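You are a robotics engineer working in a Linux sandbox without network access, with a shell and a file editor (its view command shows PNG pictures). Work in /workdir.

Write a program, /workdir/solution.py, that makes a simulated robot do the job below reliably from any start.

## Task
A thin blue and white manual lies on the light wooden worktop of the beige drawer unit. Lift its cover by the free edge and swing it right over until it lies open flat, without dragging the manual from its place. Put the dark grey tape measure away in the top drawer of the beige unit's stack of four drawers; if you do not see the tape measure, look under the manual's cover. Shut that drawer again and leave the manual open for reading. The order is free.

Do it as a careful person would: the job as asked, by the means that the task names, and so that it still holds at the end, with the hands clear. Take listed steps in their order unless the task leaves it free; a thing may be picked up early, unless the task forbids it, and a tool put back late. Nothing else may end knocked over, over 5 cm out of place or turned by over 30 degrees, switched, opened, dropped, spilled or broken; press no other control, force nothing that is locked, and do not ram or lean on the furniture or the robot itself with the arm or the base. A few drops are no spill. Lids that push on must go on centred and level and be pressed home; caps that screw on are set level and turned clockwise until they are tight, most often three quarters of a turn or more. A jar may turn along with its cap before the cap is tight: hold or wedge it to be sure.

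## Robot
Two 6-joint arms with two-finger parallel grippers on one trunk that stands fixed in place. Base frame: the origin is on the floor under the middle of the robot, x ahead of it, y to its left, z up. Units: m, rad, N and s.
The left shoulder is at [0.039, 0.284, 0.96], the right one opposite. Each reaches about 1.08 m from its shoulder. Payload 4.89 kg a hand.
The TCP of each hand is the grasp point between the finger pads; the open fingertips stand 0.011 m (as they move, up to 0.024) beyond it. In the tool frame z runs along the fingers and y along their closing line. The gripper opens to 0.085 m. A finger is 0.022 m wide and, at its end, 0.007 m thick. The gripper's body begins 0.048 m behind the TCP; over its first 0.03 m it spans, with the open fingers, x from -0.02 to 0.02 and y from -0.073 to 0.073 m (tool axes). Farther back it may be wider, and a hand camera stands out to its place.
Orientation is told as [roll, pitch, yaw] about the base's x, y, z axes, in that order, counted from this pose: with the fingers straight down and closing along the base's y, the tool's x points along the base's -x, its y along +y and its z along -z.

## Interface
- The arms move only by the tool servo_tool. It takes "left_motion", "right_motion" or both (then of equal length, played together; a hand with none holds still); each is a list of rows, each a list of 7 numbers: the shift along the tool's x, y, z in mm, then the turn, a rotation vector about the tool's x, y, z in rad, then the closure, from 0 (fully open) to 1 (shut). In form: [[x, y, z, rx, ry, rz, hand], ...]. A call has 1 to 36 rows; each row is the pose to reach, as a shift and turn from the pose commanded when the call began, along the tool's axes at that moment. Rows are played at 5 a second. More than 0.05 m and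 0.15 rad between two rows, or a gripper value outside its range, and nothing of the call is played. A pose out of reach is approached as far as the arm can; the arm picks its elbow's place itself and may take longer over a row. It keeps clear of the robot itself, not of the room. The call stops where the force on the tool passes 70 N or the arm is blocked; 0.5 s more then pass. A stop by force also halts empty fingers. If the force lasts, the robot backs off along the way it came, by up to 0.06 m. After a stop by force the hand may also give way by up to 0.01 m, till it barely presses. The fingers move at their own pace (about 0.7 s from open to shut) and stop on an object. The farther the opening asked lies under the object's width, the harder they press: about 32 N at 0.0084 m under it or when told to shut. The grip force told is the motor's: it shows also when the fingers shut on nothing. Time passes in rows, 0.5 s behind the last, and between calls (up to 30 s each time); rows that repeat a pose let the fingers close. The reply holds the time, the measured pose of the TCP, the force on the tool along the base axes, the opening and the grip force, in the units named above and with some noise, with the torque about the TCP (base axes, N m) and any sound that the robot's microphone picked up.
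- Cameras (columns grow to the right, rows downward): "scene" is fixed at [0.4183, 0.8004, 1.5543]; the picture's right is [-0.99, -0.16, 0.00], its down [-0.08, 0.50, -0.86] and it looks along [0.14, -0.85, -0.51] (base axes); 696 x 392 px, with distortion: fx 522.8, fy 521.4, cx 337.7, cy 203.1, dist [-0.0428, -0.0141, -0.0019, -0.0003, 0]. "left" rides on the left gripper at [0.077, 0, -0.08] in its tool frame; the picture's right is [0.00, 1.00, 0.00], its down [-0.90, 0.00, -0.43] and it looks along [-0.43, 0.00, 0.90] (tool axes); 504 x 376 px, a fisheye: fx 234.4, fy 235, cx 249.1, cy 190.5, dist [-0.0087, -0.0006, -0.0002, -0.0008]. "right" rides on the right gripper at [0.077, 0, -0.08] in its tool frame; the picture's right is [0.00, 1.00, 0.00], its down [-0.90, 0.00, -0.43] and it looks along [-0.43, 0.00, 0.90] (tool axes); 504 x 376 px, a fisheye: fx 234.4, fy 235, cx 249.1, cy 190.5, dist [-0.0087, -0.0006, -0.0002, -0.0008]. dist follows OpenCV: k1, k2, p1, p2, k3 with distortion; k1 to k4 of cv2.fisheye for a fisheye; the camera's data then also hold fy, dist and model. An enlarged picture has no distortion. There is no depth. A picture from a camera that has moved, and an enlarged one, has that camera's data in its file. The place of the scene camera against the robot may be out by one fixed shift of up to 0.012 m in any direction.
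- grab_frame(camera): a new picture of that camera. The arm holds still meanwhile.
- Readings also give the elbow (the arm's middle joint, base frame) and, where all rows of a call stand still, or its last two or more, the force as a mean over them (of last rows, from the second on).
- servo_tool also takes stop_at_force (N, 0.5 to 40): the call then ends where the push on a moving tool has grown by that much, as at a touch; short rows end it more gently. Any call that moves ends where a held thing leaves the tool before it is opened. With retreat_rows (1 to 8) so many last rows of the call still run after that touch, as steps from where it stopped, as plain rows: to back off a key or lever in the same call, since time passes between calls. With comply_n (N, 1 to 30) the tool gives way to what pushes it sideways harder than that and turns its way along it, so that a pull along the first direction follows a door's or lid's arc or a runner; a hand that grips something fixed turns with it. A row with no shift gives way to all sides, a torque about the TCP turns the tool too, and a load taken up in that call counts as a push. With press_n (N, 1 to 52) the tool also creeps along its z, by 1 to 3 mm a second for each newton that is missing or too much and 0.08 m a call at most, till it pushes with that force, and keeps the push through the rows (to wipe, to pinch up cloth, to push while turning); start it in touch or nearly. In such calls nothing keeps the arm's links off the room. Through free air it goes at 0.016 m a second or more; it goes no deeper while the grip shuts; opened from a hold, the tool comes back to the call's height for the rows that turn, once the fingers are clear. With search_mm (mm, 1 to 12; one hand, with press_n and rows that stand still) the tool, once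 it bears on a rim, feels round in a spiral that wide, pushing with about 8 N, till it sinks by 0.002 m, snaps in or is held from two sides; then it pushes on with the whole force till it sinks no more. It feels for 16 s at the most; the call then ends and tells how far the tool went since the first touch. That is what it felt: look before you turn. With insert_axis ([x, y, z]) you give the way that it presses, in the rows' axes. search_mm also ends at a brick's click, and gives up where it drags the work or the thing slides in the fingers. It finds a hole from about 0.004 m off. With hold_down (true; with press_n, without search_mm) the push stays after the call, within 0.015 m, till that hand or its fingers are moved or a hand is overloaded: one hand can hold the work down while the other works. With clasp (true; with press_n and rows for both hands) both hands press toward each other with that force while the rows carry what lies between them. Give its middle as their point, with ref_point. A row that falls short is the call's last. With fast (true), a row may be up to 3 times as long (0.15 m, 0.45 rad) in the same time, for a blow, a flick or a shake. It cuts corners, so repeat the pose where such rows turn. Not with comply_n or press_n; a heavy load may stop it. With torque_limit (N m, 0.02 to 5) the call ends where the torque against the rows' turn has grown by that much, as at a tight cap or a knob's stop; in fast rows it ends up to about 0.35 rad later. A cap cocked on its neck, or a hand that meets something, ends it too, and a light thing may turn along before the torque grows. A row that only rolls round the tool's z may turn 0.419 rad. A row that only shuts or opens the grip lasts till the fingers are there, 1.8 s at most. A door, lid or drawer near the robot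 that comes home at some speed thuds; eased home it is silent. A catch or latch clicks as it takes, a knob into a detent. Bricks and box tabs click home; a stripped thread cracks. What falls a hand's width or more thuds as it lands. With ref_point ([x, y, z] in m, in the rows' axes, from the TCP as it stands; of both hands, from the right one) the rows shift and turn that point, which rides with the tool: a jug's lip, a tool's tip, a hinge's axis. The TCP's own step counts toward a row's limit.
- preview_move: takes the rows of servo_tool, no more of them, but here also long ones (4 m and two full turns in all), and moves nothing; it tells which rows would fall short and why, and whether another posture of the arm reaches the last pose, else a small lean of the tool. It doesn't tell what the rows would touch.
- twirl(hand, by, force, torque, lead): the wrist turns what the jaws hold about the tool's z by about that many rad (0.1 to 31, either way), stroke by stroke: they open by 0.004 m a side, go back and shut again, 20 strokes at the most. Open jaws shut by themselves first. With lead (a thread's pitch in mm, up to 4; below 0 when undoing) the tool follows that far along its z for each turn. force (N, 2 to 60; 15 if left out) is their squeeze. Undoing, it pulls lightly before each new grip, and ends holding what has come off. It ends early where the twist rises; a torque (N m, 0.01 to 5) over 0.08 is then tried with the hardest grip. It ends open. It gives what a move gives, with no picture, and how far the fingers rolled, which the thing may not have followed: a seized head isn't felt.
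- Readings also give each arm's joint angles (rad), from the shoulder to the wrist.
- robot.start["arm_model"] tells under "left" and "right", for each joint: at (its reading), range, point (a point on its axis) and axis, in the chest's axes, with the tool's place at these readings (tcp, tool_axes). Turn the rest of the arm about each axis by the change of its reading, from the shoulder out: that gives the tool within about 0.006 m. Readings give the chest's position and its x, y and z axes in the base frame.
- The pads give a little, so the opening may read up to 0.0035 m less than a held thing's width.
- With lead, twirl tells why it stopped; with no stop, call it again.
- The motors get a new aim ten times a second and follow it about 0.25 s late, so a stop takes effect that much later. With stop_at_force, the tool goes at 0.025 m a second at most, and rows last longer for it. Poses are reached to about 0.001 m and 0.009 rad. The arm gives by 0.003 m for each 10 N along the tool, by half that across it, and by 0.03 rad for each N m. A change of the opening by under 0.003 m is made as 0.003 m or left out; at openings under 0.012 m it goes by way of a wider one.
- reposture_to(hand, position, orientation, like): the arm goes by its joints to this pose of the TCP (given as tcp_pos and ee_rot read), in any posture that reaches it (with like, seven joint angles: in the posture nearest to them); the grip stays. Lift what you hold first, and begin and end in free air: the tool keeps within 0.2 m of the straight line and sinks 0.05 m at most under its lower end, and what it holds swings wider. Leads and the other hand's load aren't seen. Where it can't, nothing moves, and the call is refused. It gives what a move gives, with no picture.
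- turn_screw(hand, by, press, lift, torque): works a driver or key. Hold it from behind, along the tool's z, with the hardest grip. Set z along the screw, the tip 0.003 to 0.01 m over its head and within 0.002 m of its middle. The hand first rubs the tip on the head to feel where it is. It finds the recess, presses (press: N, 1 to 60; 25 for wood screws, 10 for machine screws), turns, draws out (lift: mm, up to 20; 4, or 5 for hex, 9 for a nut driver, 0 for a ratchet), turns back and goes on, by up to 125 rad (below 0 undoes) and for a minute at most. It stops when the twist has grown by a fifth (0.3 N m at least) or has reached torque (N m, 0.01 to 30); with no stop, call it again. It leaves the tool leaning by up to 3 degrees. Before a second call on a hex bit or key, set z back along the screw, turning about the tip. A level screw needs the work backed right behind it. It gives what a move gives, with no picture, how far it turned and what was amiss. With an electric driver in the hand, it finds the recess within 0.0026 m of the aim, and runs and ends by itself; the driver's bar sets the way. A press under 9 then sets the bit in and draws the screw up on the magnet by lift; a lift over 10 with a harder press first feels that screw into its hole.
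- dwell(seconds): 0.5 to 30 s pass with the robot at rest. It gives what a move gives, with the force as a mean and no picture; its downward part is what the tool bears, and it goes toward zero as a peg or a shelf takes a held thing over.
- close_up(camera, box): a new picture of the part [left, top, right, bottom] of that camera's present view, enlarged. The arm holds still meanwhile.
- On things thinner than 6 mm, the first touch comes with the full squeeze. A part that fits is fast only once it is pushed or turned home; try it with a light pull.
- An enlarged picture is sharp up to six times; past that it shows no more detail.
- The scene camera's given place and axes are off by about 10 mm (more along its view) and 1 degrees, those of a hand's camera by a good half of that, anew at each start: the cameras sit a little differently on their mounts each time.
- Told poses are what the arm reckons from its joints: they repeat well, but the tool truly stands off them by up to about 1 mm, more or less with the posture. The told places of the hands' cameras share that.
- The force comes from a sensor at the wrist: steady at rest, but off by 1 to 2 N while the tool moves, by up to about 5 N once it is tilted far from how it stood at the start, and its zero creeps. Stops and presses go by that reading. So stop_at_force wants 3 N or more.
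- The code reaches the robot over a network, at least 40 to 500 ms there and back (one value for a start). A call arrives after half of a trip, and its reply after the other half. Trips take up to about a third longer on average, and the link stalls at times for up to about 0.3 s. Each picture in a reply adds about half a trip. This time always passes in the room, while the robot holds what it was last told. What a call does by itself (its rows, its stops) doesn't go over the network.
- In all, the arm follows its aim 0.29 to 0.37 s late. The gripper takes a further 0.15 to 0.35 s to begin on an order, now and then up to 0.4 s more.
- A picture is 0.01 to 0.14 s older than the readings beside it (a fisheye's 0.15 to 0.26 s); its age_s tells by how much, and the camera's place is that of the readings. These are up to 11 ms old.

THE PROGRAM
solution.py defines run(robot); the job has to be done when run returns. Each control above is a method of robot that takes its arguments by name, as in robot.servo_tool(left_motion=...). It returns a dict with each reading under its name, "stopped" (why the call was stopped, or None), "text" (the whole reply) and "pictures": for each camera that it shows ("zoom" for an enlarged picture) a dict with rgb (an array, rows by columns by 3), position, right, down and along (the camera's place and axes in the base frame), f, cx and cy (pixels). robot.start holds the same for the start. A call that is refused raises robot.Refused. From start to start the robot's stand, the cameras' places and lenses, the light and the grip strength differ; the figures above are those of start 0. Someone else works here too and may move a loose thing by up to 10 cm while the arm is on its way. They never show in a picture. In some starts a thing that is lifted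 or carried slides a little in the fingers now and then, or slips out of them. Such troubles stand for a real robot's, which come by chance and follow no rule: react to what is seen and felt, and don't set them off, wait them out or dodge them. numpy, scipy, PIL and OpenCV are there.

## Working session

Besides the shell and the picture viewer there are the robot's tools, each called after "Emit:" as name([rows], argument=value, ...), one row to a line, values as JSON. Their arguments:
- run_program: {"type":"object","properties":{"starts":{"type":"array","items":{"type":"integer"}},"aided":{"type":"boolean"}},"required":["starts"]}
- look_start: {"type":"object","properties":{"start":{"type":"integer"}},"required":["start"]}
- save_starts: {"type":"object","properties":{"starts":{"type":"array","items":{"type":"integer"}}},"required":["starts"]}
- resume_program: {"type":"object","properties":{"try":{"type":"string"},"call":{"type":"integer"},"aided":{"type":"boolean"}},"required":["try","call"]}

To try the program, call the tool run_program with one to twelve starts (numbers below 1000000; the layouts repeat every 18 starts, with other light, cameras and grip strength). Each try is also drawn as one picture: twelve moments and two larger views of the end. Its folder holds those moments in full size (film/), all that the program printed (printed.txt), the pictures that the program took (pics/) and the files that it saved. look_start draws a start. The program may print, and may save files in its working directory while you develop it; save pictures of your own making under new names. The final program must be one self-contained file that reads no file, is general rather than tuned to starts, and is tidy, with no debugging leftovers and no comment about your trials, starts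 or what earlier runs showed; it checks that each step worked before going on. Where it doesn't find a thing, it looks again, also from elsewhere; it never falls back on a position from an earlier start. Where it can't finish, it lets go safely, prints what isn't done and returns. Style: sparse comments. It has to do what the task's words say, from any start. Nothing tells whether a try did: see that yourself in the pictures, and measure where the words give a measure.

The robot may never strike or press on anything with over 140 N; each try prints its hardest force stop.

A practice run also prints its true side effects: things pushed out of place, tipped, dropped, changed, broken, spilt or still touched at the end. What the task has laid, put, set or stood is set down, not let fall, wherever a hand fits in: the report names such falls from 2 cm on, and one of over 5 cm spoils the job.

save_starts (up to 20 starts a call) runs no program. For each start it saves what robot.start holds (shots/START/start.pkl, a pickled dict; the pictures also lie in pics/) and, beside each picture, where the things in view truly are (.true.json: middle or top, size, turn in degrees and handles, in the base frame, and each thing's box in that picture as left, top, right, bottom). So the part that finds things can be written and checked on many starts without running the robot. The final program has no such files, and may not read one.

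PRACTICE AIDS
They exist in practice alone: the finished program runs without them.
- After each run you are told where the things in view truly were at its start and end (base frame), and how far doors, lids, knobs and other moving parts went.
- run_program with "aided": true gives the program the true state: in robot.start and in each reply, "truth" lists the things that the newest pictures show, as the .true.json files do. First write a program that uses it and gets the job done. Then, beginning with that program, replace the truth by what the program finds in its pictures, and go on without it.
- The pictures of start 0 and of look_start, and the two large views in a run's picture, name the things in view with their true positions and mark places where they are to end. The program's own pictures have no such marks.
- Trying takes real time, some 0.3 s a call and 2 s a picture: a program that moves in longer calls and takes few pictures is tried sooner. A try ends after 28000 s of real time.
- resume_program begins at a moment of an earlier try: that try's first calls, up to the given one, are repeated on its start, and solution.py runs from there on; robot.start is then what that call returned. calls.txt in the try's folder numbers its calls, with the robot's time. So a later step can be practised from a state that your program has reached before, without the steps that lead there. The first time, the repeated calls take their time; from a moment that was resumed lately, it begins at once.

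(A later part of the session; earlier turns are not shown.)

Emit:
run_program(starts=[54,55,56,57,58,59,60,61,62,63,64,65])

```text
start 54: the program ran to its end; ended at 164 s after 110 calls; force stops 0; side effects: none; picture: runs/022_start54/film.png
truly, at the start (base frame, m): manual cover middle [0.88, 0.139, 0.924], turned to 32.7 degrees (shut 0.0, open 178.0); beige unit top drawer middle [0.902, -0.161, 0.742], slid to 0.0 (shut 0.0, open 0.4); tape measure middle [0.888, 0.155, 0.899], turned 0.0 degrees
truly, at the end (base frame, m): manual cover middle [0.88, 0.0, 0.888], turned to 178.0 degrees (shut 0.0, open 178.0); beige unit top drawer middle [0.902, -0.161, 0.742], slid to -0.0 (shut 0.0, open 0.4); tape measure middle [0.861, -0.269, 0.728], turned 0.0 degrees; spanner middle [0.825, -0.055, 0.716], turned -92.0 degrees; spanner middle [0.869, -0.06, 0.716], turned -90.0 degrees; spanner middle [0.916, -0.076, 0.716], turned -89.0 degrees; beige unit second drawer middle [0.904, -0.161, 0.606], slid to 0.0 (shut 0.0, open 0.4)
truly, parts that move: manual cover turns from 0 (shut) to 178 (open) degrees: 32.7 at the start, 32.7 to 178 on the way, 178 at the end; beige unit top drawer slides from 0 (shut) to 400 (open) mm: 0 at the start, 0 to 276.1 on the way, -0 at the end; beige unit wide drawer slides from 0 (shut) to 400 (open) mm: 0 at the start, 0 to 0 on the way, 0 at the end; lower left rack third row third drawer slides from 0 (shut) to 122 (open) mm: -0 at the start, -0 to -0 on the way, -0 at the end; lower left rack second row third drawer slides from 0 (shut) to 122 (open) mm: 0 at the start, 0 to 0 on the way, 0 at the end; lower left rack top row third drawer slides from 0 (shut) to 122 (open) mm: -0 at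 the start, -0 to -0 on the way, -0 at the end; lower right rack third row first drawer slides from 0 (shut) to 122 (open) mm: -0 at the start, -0 to -0 on the way, -0 at the end; lower left rack bottom row third drawer slides from 0 (shut) to 122 (open) mm: 0 at the start, 0 to 0 on the way, 0 at the end

start 55: the program ran to its end; ended at 170 s after 110 calls; force stops 0; side effects: none; picture: runs/022_start55/film.png
truly, at the start (base frame, m): manual cover middle [0.93, 0.189, 0.924], turned to 32.7 degrees (shut 0.0, open 178.0); beige unit top drawer middle [0.952, -0.111, 0.742], slid to 0.0 (shut 0.0, open 0.4); tape measure middle [0.938, 0.205, 0.899], turned 0.0 degrees
truly, at the end (base frame, m): manual cover middle [0.93, 0.052, 0.888], turned to 178.0 degrees (shut 0.0, open 178.0); beige unit top drawer middle [0.952, -0.111, 0.742], slid to -0.0 (shut 0.0, open 0.4); tape measure middle [0.911, -0.216, 0.728], turned 0.0 degrees; spanner middle [0.875, -0.005, 0.716], turned -92.0 degrees; spanner middle [0.919, -0.01, 0.716], turned -90.0 degrees; spanner middle [0.966, -0.026, 0.716], turned -89.0 degrees; beige unit second drawer middle [0.954, -0.111, 0.606], slid to 0.0 (shut 0.0, open 0.4)
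truly, parts that move: manual cover turns from 0 (shut) to 178 (open) degrees: 32.7 at the start, 32.7 to 178 on the way, 178 at the end; beige unit top drawer slides from 0 (shut) to 400 (open) mm: 0 at the start, 0 to 276.9 on the way, -0 at the end; beige unit wide drawer slides from 0 (shut) to 400 (open) mm: 0 at the start, 0 to 0 on the way, 0 at the end; lower left rack third row third drawer slides from 0 (shut) to 122 (open) mm: -0 at the start, -0 to -0 on the way, -0 at the end; lower left rack second row third drawer slides from 0 (shut) to 122 (open) mm: 0 at the start, 0 to 0 on the way, 0 at the end; lower left rack top row third drawer slides from 0 (shut) to 122 (open) mm: -0 at the start, -0 to -0 on the way, -0 at the end; lower left rack bottom row third drawer slides from 0 (shut) to 122 (open) mm: 0 at the start, 0 to 0 on the way, 0 at the end; lower right rack third row first drawer slides from 0 (shut) to 122 (open) mm: -0 at the start, -0 to -0 on the way, -0 at the end

start 56: the program ran to its end; ended at 217 s after 110 calls; force stops 0; side effects: none; picture: runs/022_start56/film.png
truly, at the start (base frame, m): manual cover middle [0.93, 0.139, 0.924], turned to 32.7 degrees (shut 0.0, open 178.0); beige unit top drawer middle [0.952, -0.161, 0.742], slid to 0.0 (shut 0.0, open 0.4); tape measure middle [0.938, 0.155, 0.899], turned 0.0 degrees
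truly, at the end (base frame, m): manual cover middle [0.929, 0.002, 0.888], turned to 178.0 degrees (shut 0.0, open 178.0); beige unit top drawer middle [0.952, -0.161, 0.742], slid to -0.0 (shut 0.0, open 0.4); tape measure middle [0.911, -0.267, 0.728], turned 0.0 degrees; spanner middle [0.875, -0.055, 0.716], turned -92.0 degrees; spanner middle [0.919, -0.06, 0.716], turned -90.0 degrees; spanner middle [0.966, -0.076, 0.716], turned -89.0 degrees; beige unit second drawer middle [0.954, -0.161, 0.606], slid to 0.0 (shut 0.0, open 0.4)
truly, parts that move: manual cover turns from 0 (shut) to 178 (open) degrees: 32.7 at the start, 32.7 to 178 on the way, 178 at the end; beige unit top drawer slides from 0 (shut) to 400 (open) mm: 0 at the start, 0 to 275.9 on the way, -0 at the end; beige unit wide drawer slides from 0 (shut) to 400 (open) mm: 0 at the start, 0 to 0 on the way, 0 at the end; lower left rack third row third drawer slides from 0 (shut) to 122 (open) mm: -0 at the start, -0 to -0 on the way, -0 at the end; lower left rack second row third drawer slides from 0 (shut) to 122 (open) mm: 0 at the start, 0 to 0 on the way, 0 at the end; lower left rack top row third drawer slides from 0 (shut) to 122 (open) mm: -0 at the start, -0 to -0 on the way, -0 at the end; lower left rack bottom row third drawer slides from 0 (shut) to 122 (open) mm: 0 at the start, 0 to 0 on the way, 0 at the end; lower right rack third row first drawer slides from 0 (shut) to 122 (open) mm: -0 at the start, -0 to -0 on the way, -0 at the end

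start 57: the program ran to its end; ended at 189 s after 110 calls; force stops 0; side effects: none; picture: runs/022_start57/film.png
truly, at the start (base frame, m): manual cover middle [0.88, 0.139, 0.924], turned to 32.7 degrees (shut 0.0, open 178.0); beige unit top drawer middle [0.902, -0.161, 0.742], slid to 0.0 (shut 0.0, open 0.4); tape measure middle [0.888, 0.155, 0.899], turned 0.0 degrees
truly, at the end (base frame, m): manual cover middle [0.881, 0.0, 0.888], turned to 178.0 degrees (shut 0.0, open 178.0); beige unit top drawer middle [0.902, -0.161, 0.742], slid to -0.0 (shut 0.0, open 0.4); tape measure middle [0.864, -0.273, 0.728], turned 0.0 degrees; spanner middle [0.825, -0.055, 0.716], turned -92.0 degrees; spanner middle [0.869, -0.06, 0.716], turned -90.0 degrees; spanner middle [0.916, -0.076, 0.716], turned -89.0 degrees; beige unit second drawer middle [0.904, -0.161, 0.606], slid to 0.0 (shut 0.0, open 0.4)
truly, parts that move: manual cover turns from 0 (shut) to 178 (open) degrees: 32.7 at the start, 32.7 to 178 on the way, 178 at the end; beige unit top drawer slides from 0 (shut) to 400 (open) mm: 0 at the start, 0 to 276.1 on the way, -0 at the end; beige unit wide drawer slides from 0 (shut) to 400 (open) mm: 0 at the start, 0 to 0 on the way, 0 at the end; lower left rack third row third drawer slides from 0 (shut) to 122 (open) mm: -0 at the start, -0 to -0 on the way, -0 at the end; lower left rack second row third drawer slides from 0 (shut) to 122 (open) mm: 0 at the start, 0 to 0 on the way, 0 at the end; lower left rack top row third drawer slides from 0 (shut) to 122 (open) mm: -0 at the start, -0 to -0 on the way, -0 at the end; lower right rack third row first drawer slides from 0 (shut) to 122 (open) mm: -0 at the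 start, -0 to -0 on the way, -0 at the end; lower left rack bottom row third drawer slides from 0 (shut) to 122 (open) mm: 0 at the start, 0 to 0 on the way, 0 at the end

start 58: the program ran to its end; ended at 165 s after 110 calls; force stops 0; side effects: none; picture: runs/022_start58/film.png
truly, at the start (base frame, m): manual cover middle [0.93, 0.189, 0.924], turned to 32.7 degrees (shut 0.0, open 178.0); beige unit top drawer middle [0.952, -0.111, 0.742], slid to 0.0 (shut 0.0, open 0.4); tape measure middle [0.938, 0.205, 0.899], turned 0.0 degrees
truly, at the end (base frame, m): manual cover middle [0.929, 0.053, 0.888], turned to 178.0 degrees (shut 0.0, open 178.0); beige unit top drawer middle [0.952, -0.111, 0.742], slid to -0.0 (shut 0.0, open 0.4); tape measure middle [0.913, -0.223, 0.728], turned 0.0 degrees; spanner middle [0.875, -0.005, 0.716], turned -92.0 degrees; spanner middle [0.919, -0.01, 0.716], turned -90.0 degrees; spanner middle [0.966, -0.026, 0.716], turned -89.0 degrees; beige unit second drawer middle [0.954, -0.111, 0.606], slid to 0.0 (shut 0.0, open 0.4)
truly, parts that move: manual cover turns from 0 (shut) to 178 (open) degrees: 32.7 at the start, 32.7 to 178 on the way, 178 at the end; beige unit top drawer slides from 0 (shut) to 400 (open) mm: 0 at the start, 0 to 275.7 on the way, -0 at the end; beige unit wide drawer slides from 0 (shut) to 400 (open) mm: 0 at the start, 0 to 0 on the way, 0 at the end; lower left rack third row third drawer slides from 0 (shut) to 122 (open) mm: -0 at the start, -0 to -0 on the way, -0 at the end; lower left rack second row third drawer slides from 0 (shut) to 122 (open) mm: 0 at the start, 0 to 0 on the way, 0 at the end; lower left rack top row third drawer slides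 from 0 (shut) to 122 (open) mm: -0 at the start, -0 to -0 on the way, -0 at the end; lower left rack bottom row third drawer slides from 0 (shut) to 122 (open) mm: 0 at the start, 0 to 0 on the way, 0 at the end; lower right rack third row first drawer slides from 0 (shut) to 122 (open) mm: -0 at the start, -0 to -0 on the way, -0 at the end

start 59: the program ran to its end; ended at 192 s after 110 calls; force stops 0; side effects: none; picture: runs/022_start59/film.png
truly, at the start (base frame, m): manual cover middle [0.93, 0.139, 0.924], turned to 32.7 degrees (shut 0.0, open 178.0); beige unit top drawer middle [0.952, -0.161, 0.742], slid to 0.0 (shut 0.0, open 0.4); tape measure middle [0.938, 0.155, 0.899], turned 0.0 degrees
truly, at the end (base frame, m): manual cover middle [0.93, 0.002, 0.888], turned to 178.0 degrees (shut 0.0, open 178.0); beige unit top drawer middle [0.952, -0.161, 0.742], slid to -0.0 (shut 0.0, open 0.4); tape measure middle [0.911, -0.279, 0.728], turned 0.0 degrees; spanner middle [0.875, -0.055, 0.716], turned -92.0 degrees; spanner middle [0.919, -0.06, 0.716], turned -90.0 degrees; spanner middle [0.966, -0.076, 0.716], turned -89.0 degrees; beige unit second drawer middle [0.954, -0.161, 0.606], slid to 0.0 (shut 0.0, open 0.4)
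truly, parts that move: manual cover turns from 0 (shut) to 178 (open) degrees: 32.7 at the start, 32.7 to 178 on the way, 178 at the end; beige unit top drawer slides from 0 (shut) to 400 (open) mm: 0 at the start, 0 to 275.2 on the way, -0 at the end; beige unit wide drawer slides from 0 (shut) to 400 (open) mm: 0 at the start, 0 to 0 on the way, 0 at the end; lower left rack third row third drawer slides from 0 (shut) to 122 (open) mm: -0 at the start, -0 to -0 on the way, -0 at the end; lower left rack second row third drawer slides from 0 (shut) to 122 (open) mm: 0 at the start, 0 to 0 on the way, 0 at the end; lower left rack top row third drawer slides from 0 (shut) to 122 (open) mm: -0 at the start, -0 to -0 on the way, -0 at the end; lower left rack bottom row third drawer slides from 0 (shut) to 122 (open) mm: 0 at the start, 0 to 0 on the way, 0 at the end; lower right rack third row first drawer slides from 0 (shut) to 122 (open) mm: -0 at the start, -0 to -0 on the way, -0 at the end

start 60: the program ran to its end; ended at 166 s after 110 calls; force stops 0; side effects: none; picture: runs/022_start60/film.png
truly, at the start (base frame, m): manual cover middle [0.88, 0.139, 0.924], turned to 32.7 degrees (shut 0.0, open 178.0); beige unit top drawer middle [0.902, -0.161, 0.742], slid to 0.0 (shut 0.0, open 0.4); manual middle [0.88, 0.15, 0.882], turned 90.0 degrees
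truly, at the end (base frame, m): manual cover middle [0.88, 0.001, 0.888], turned to 178.0 degrees (shut 0.0, open 178.0); beige unit top drawer middle [0.902, -0.161, 0.742], slid to -0.0 (shut 0.0, open 0.4); tape measure middle [0.865, -0.271, 0.728], turned 0.0 degrees; spanner middle [0.825, -0.055, 0.716], turned -92.0 degrees; spanner middle [0.869, -0.06, 0.716], turned -90.0 degrees; spanner middle [0.916, -0.076, 0.716], turned -89.0 degrees; beige unit second drawer middle [0.904, -0.161, 0.606], slid to 0.0 (shut 0.0, open 0.4)
truly, parts that move: manual cover turns from 0 (shut) to 178 (open) degrees: 32.7 at the start, 32.7 to 178 on the way, 178 at the end; beige unit top drawer slides from 0 (shut) to 400 (open) mm: 0 at the start, 0 to 276.4 on the way, -0 at the end; beige unit wide drawer slides from 0 (shut) to 400 (open) mm: 0 at the start, 0 to 0 on the way, 0 at the end; lower left rack third row third drawer slides from 0 (shut) to 122 (open) mm: -0 at the start, -0 to -0 on the way, -0 at the end; lower left rack second row third drawer slides from 0 (shut) to 122 (open) mm: 0 at the start, 0 to 0 on the way, 0 at the end; lower left rack top row third drawer slides from 0 (shut) to 122 (open) mm: -0 at the start, -0 to -0 on the way, -0 at the end; lower right rack third row first drawer slides from 0 (shut) to 122 (open) mm: -0 at the start, -0 to -0 on the way, -0 at the end; lower left rack bottom row third drawer slides from 0 (shut) to 122 (open) mm: 0 at the start, 0 to 0 on the way, 0 at the end

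start 61: the program ran to its end; ended at 190 s after 110 calls; force stops 0; side effects: none; picture: runs/022_start61/film.png
truly, at the start (base frame, m): manual cover middle [0.93, 0.189, 0.924], turned to 32.7 degrees (shut 0.0, open 178.0); beige unit top drawer middle [0.952, -0.111, 0.742], slid to 0.0 (shut 0.0, open 0.4); tape measure middle [0.938, 0.205, 0.899], turned 0.0 degrees
truly, at the end (base frame, m): manual cover middle [0.931, 0.052, 0.888], turned to 178.0 degrees (shut 0.0, open 178.0); beige unit top drawer middle [0.952, -0.111, 0.742], slid to -0.0 (shut 0.0, open 0.4); tape measure middle [0.912, -0.223, 0.728], turned 1.0 degrees; spanner middle [0.875, -0.005, 0.716], turned -92.0 degrees; spanner middle [0.919, -0.01, 0.716], turned -90.0 degrees; spanner middle [0.966, -0.026, 0.716], turned -89.0 degrees; beige unit second drawer middle [0.954, -0.111, 0.606], slid to 0.0 (shut 0.0, open 0.4)
truly, parts that move: manual cover turns from 0 (shut) to 178 (open) degrees: 32.7 at the start, 32.7 to 178 on the way, 178 at the end; beige unit top drawer slides from 0 (shut) to 400 (open) mm: 0 at the start, 0 to 275.2 on the way, -0 at the end; beige unit wide drawer slides from 0 (shut) to 400 (open) mm: 0 at the start, 0 to 0 on the way, 0 at the end; lower left rack third row third drawer slides from 0 (shut) to 122 (open) mm: -0 at the start, -0 to -0 on the way, -0 at the end; lower left rack second row third drawer slides from 0 (shut) to 122 (open) mm: 0 at the start, 0 to 0 on the way, 0 at the end; lower left rack top row third drawer slides from 0 (shut) to 122 (open) mm: -0 at the start, -0 to -0 on the way, -0 at the end; lower left rack bottom row third drawer slides from 0 (shut) to 122 (open) mm: 0 at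 the start, 0 to 0 on the way, 0 at the end; lower right rack third row first drawer slides from 0 (shut) to 122 (open) mm: -0 at the start, -0 to -0 on the way, -0 at the end

start 62: the program ran to its end; ended at 173 s after 110 calls; force stops 0; side effects: none; picture: runs/022_start62/film.png
truly, at the start (base frame, m): manual cover middle [0.93, 0.139, 0.924], turned to 32.7 degrees (shut 0.0, open 178.0); beige unit top drawer middle [0.952, -0.161, 0.742], slid to 0.0 (shut 0.0, open 0.4); tape measure middle [0.938, 0.155, 0.899], turned 0.0 degrees
truly, at the end (base frame, m): manual cover middle [0.93, 0.002, 0.888], turned to 178.0 degrees (shut 0.0, open 178.0); beige unit top drawer middle [0.952, -0.161, 0.742], slid to -0.0 (shut 0.0, open 0.4); tape measure middle [0.914, -0.273, 0.728], turned 0.0 degrees; spanner middle [0.875, -0.055, 0.716], turned -92.0 degrees; spanner middle [0.919, -0.06, 0.716], turned -90.0 degrees; spanner middle [0.966, -0.076, 0.716], turned -89.0 degrees; beige unit second drawer middle [0.954, -0.161, 0.606], slid to 0.0 (shut 0.0, open 0.4)
truly, parts that move: manual cover turns from 0 (shut) to 178 (open) degrees: 32.7 at the start, 32.7 to 178 on the way, 178 at the end; beige unit top drawer slides from 0 (shut) to 400 (open) mm: 0 at the start, 0 to 277.3 on the way, -0 at the end; beige unit wide drawer slides from 0 (shut) to 400 (open) mm: 0 at the start, 0 to 0 on the way, 0 at the end; lower left rack third row third drawer slides from 0 (shut) to 122 (open) mm: -0 at the start, -0 to -0 on the way, -0 at the end; lower left rack second row third drawer slides from 0 (shut) to 122 (open) mm: 0 at the start, 0 to 0 on the way, 0 at the end; lower left rack top row third drawer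 slides from 0 (shut) to 122 (open) mm: -0 at the start, -0 to -0 on the way, -0 at the end; lower left rack bottom row third drawer slides from 0 (shut) to 122 (open) mm: 0 at the start, 0 to 0 on the way, 0 at the end; lower right rack third row first drawer slides from 0 (shut) to 122 (open) mm: -0 at the start, -0 to -0 on the way, -0 at the end

start 63: the program ran to its end; ended at 176 s after 110 calls; force stops 0; side effects: none; picture: runs/022_start63/film.png
truly, at the start (base frame, m): manual cover middle [0.88, 0.139, 0.924], turned to 32.7 degrees (shut 0.0, open 178.0); beige unit top drawer middle [0.902, -0.161, 0.742], slid to 0.0 (shut 0.0, open 0.4); tape measure middle [0.888, 0.155, 0.899], turned 0.0 degrees
truly, at the end (base frame, m): manual cover middle [0.88, 0.002, 0.888], turned to 178.0 degrees (shut 0.0, open 178.0); beige unit top drawer middle [0.902, -0.161, 0.742], slid to -0.0 (shut 0.0, open 0.4); tape measure middle [0.862, -0.274, 0.728], turned 0.0 degrees; spanner middle [0.825, -0.055, 0.716], turned -92.0 degrees; spanner middle [0.869, -0.06, 0.716], turned -90.0 degrees; spanner middle [0.916, -0.076, 0.716], turned -89.0 degrees; beige unit second drawer middle [0.904, -0.161, 0.606], slid to 0.0 (shut 0.0, open 0.4)
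truly, parts that move: manual cover turns from 0 (shut) to 178 (open) degrees: 32.7 at the start, 32.7 to 178 on the way, 178 at the end; beige unit top drawer slides from 0 (shut) to 400 (open) mm: 0 at the start, 0 to 276 on the way, -0 at the end; beige unit wide drawer slides from 0 (shut) to 400 (open) mm: 0 at the start, 0 to 0 on the way, 0 at the end; lower left rack third row third drawer slides from 0 (shut) to 122 (open) mm: -0 at the start, -0 to -0 on the way, -0 at the end; lower left rack second row third drawer slides from 0 (shut) to 122 (open) mm: 0 at the start, 0 to 0 on the way, 0 at the end; lower left rack top row third drawer slides from 0 (shut) to 122 (open) mm: -0 at the start, -0 to -0 on the way, -0 at the end; lower left rack bottom row third drawer slides from 0 (shut) to 122 (open) mm: 0 at the start, 0 to 0 on the way, 0 at the end; lower right rack third row first drawer slides from 0 (shut) to 122 (open) mm: -0 at the start, -0 to -0 on the way, -0 at the end

start 64: the program ran to its end; ended at 180 s after 124 calls; force stops 0; side effects: none; picture: runs/022_start64/film.png
truly, at the start (base frame, m): manual cover middle [0.93, 0.189, 0.924], turned to 32.7 degrees (shut 0.0, open 178.0); beige unit top drawer middle [0.952, -0.111, 0.742], slid to 0.0 (shut 0.0, open 0.4); tape measure middle [0.938, 0.205, 0.899], turned 0.0 degrees
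truly, at the end (base frame, m): manual cover middle [0.93, 0.053, 0.888], turned to 178.0 degrees (shut 0.0, open 178.0); beige unit top drawer middle [0.952, -0.111, 0.742], slid to -0.0 (shut 0.0, open 0.4); tape measure middle [0.911, -0.22, 0.728], turned 0.0 degrees; spanner middle [0.875, -0.005, 0.716], turned -92.0 degrees; spanner middle [0.919, -0.01, 0.716], turned -90.0 degrees; spanner middle [0.966, -0.026, 0.716], turned -89.0 degrees; beige unit second drawer middle [0.954, -0.111, 0.606], slid to 0.0 (shut 0.0, open 0.4)
truly, parts that move: manual cover turns from 0 (shut) to 178 (open) degrees: 32.7 at the start, 32.7 to 178 on the way, 178 at the end; beige unit top drawer slides from 0 (shut) to 400 (open) mm: 0 at the start, 0 to 276.3 on the way, -0 at the end; beige unit wide drawer slides from 0 (shut) to 400 (open) mm: 0 at the start, 0 to 0 on the way, 0 at the end; lower left rack third row third drawer slides from 0 (shut) to 122 (open) mm: -0 at the start, -0 to -0 on the way, -0 at the end; lower left rack second row third drawer slides from 0 (shut) to 122 (open) mm: 0 at the start, 0 to 0 on the way, 0 at the end; lower left rack top row third drawer slides from 0 (shut) to 122 (open) mm: -0 at the start, -0 to -0 on the way, -0 at the end; lower right rack second row first drawer slides from 0 (shut) to 122 (open) mm: -0 at the start, -0 to -0 on the way, -0 at the end; lower right rack third row first drawer slides from 0 (shut) to 122 (open) mm: -0 at the start, -0 to -0 on the way, -0 at the end

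start 65: the program ran to its end; ended at 193 s after 110 calls; force stops 0; side effects: none; picture: runs/022_start65/film.png
truly, at the start (base frame, m): manual cover middle [0.93, 0.139, 0.924], turned to 32.7 degrees (shut 0.0, open 178.0); beige unit top drawer middle [0.952, -0.161, 0.742], slid to 0.0 (shut 0.0, open 0.4); tape measure middle [0.938, 0.155, 0.899], turned 0.0 degrees
truly, at the end (base frame, m): manual cover middle [0.931, 0.002, 0.888], turned to 178.0 degrees (shut 0.0, open 178.0); beige unit top drawer middle [0.952, -0.161, 0.742], slid to -0.0 (shut 0.0, open 0.4); tape measure middle [0.913, -0.253, 0.728], turned 0.0 degrees; spanner middle [0.875, -0.055, 0.716], turned -92.0 degrees; spanner middle [0.919, -0.06, 0.716], turned -90.0 degrees; spanner middle [0.966, -0.076, 0.716], turned -89.0 degrees; beige unit second drawer middle [0.954, -0.161, 0.606], slid to 0.0 (shut 0.0, open 0.4)
truly, parts that move: manual cover turns from 0 (shut) to 178 (open) degrees: 32.7 at the start, 32.7 to 178 on the way, 178 at the end; beige unit top drawer slides from 0 (shut) to 400 (open) mm: 0 at the start, 0 to 275.3 on the way, -0 at the end; beige unit wide drawer slides from 0 (shut) to 400 (open) mm: 0 at the start, 0 to 0 on the way, 0 at the end; lower left rack third row third drawer slides from 0 (shut) to 122 (open) mm: -0 at the start, -0 to -0 on the way, -0 at the end; lower left rack second row third drawer slides from 0 (shut) to 122 (open) mm: 0 at the start, 0 to 0 on the way, 0 at the end; lower left rack top row third drawer slides from 0 (shut) to 122 (open) mm: -0 at the start, -0 to -0 on the way, -0 at the end; lower left rack bottom row third drawer slides from 0 (shut) to 122 (open) mm: 0 at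 the start, 0 to 0 on the way, 0 at the end; lower right rack third row first drawer slides from 0 (shut) to 122 (open) mm: -0 at the start, -0 to -0 on the way, -0 at the end
```

```bash
cd /workdir; for d in runs/022_start*; do echo "$d: $(cat $d/printed.txt | head -3)"; done; ls runs/022_start64; cut -c1-200 runs/022_start64/calls.txt | sed -n 60,125p
```

```text
runs/022_start54: 
runs/022_start55: 
runs/022_start56: 
runs/022_start57: 
runs/022_start58: 
runs/022_start59: 
runs/022_start60: 
runs/022_start61: 
runs/022_start62: 
runs/022_start63: 
runs/022_start64: 
runs/022_start65: 
calls.txt
film
film.png
pics
printed.txt
solution.py
60 85.7 s servo_tool
61 85.7 s preview_move
62 87.7 s servo_tool
63 87.8 s preview_move
64 89.7 s servo_tool
65 89.8 s preview_move
66 91.5 s servo_tool
67 92.6 s servo_tool
68 94.4 s servo_tool
69 94.5 s preview_move
70 96.2 s servo_tool
71 97.9 s servo_tool
72 98.0 s preview_move
73 101.0 s servo_tool
74 101.1 s grab_frame
75 101.3 s close_up
76 101.4 s preview_move
77 104.3 s servo_tool
78 104.4 s grab_frame
79 104.5 s close_up
80 104.7 s preview_move
81 106.3 s servo_tool
82 106.3 s grab_frame
83 109.8 s servo_tool
84 111.7 s servo_tool
85 113.5 s servo_tool
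86 115.7 s servo_tool
87 117.0 s servo_tool
88 119.3 s servo_tool
89 120.5 s servo_tool
90 120.5 s preview_move
91 122.1 s servo_tool
92 122.2 s grab_frame
93 122.3 s close_up
94 122.5 s preview_move
95 124.2 s servo_tool
96 124.3 s grab_frame
97 127.7 s servo_tool
98 130.3 s servo_tool
99 132.0 s servo_tool
100 137.5 s servo_tool
101 140.7 s servo_tool
102 142.8 s servo_tool
103 144.9 s servo_tool
104 145.0 s preview_move
105 146.3 s servo_tool
106 146.4 s grab_frame
107 146.6 s close_up
108 146.7 s preview_move
109 149.4 s servo_tool
110 149.5 s grab_frame
111 149.6 s close_up
112 152.5 s servo_tool
113 153.9 s servo_tool
114 155.4 s servo_tool
115 159.7 s servo_tool
116 161.0 s servo_tool
117 162.1 s servo_tool
118 163.1 s servo_tool
119 165.0 s servo_tool
120 167.3 s servo_tool
121 174.6 s servo_tool
122 176.8 s servo_tool
123 178.5 s servo_tool
124 179.8 s servo_tool
```

View /workdir/runs/022_start64/film.png

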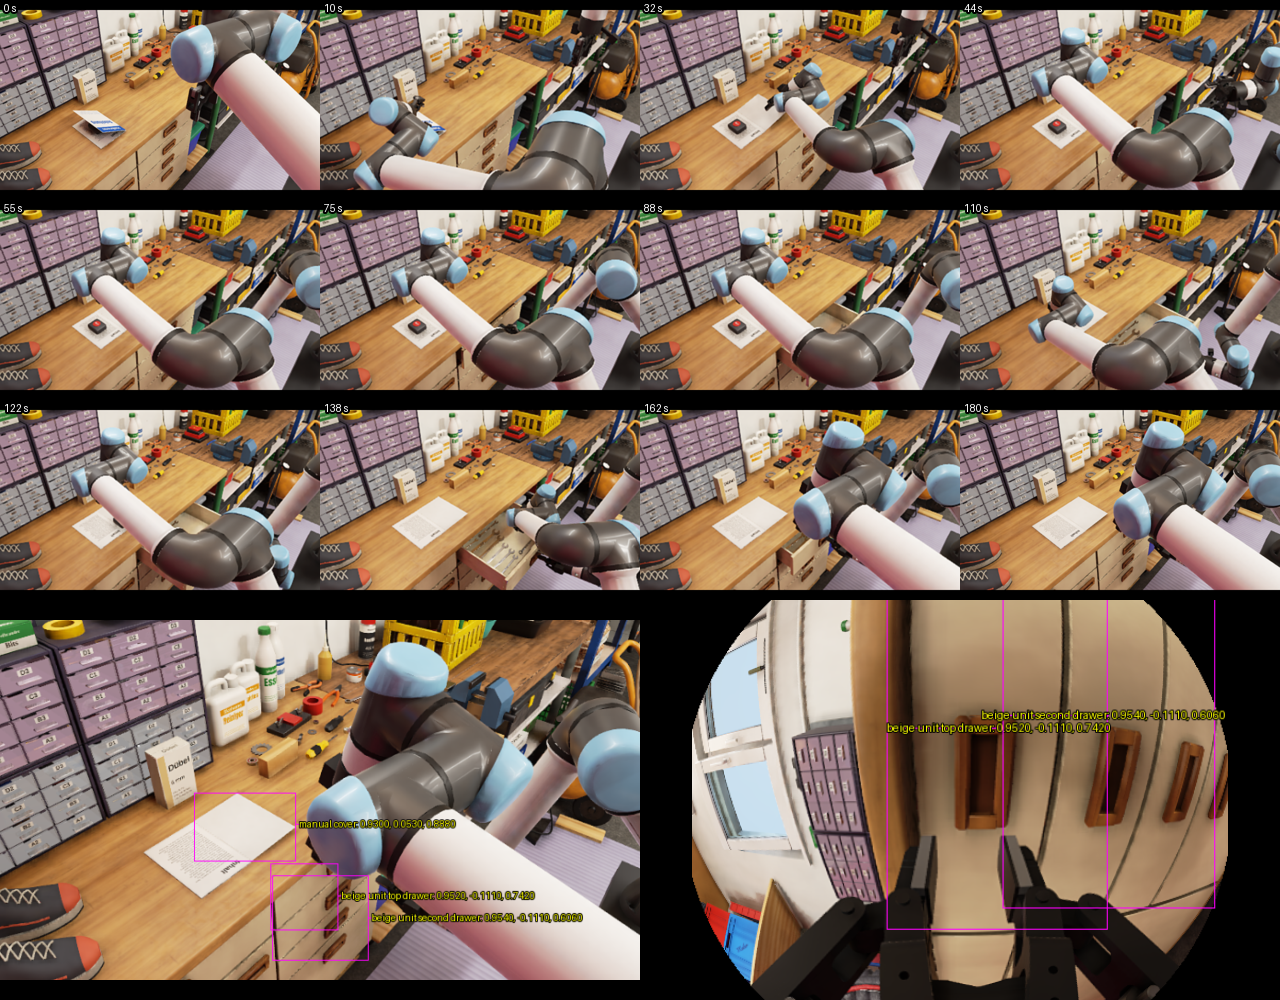

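```bash
cd /workdir; ls runs/022_start64/pics | grep png; python3 - <<'E'
from PIL import Image
import glob
fs=sorted(f for f in glob.glob('/workdir/runs/022_start64/pics/*.png'))
fs=fs[-10:-2]
W=Image.new('RGB',(4*400,2*300))
for i,f in enumerate(fs):
    W.paste(Image.open(f).convert('RGB').resize((400,300)),((i%4)*400,(i//4)*300))
W.save('/workdir/view/m64.png'); print(fs)
E
```

```text
000_left.png
000_right.png
000_scene.png
003_left.png
004_zoom.png
007_left.png
008_zoom.png
012_left.png
013_zoom.png
016_left.png
018_zoom.png
020_left.png
034_left.png
035_zoom.png
038_left.png
039_zoom.png
045_right.png
047_right.png
048_zoom.png
052_right.png
053_zoom.png
090_left.png
091_zoom.png
094_left.png
095_zoom.png
098_left.png
111_left.png
112_zoom.png
115_left.png
128_left.png
129_zoom.png
132_left.png
133_zoom.png
['/workdir/runs/022_start64/pics/094_left.png', '/workdir/runs/022_start64/pics/095_zoom.png', '/workdir/runs/022_start64/pics/098_left.png', '/workdir/runs/022_start64/pics/111_left.png', '/workdir/runs/022_start64/pics/112_zoom.png', '/workdir/runs/022_start64/pics/115_left.png', '/workdir/runs/022_start64/pics/128_left.png', '/workdir/runs/022_start64/pics/129_zoom.png']
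```

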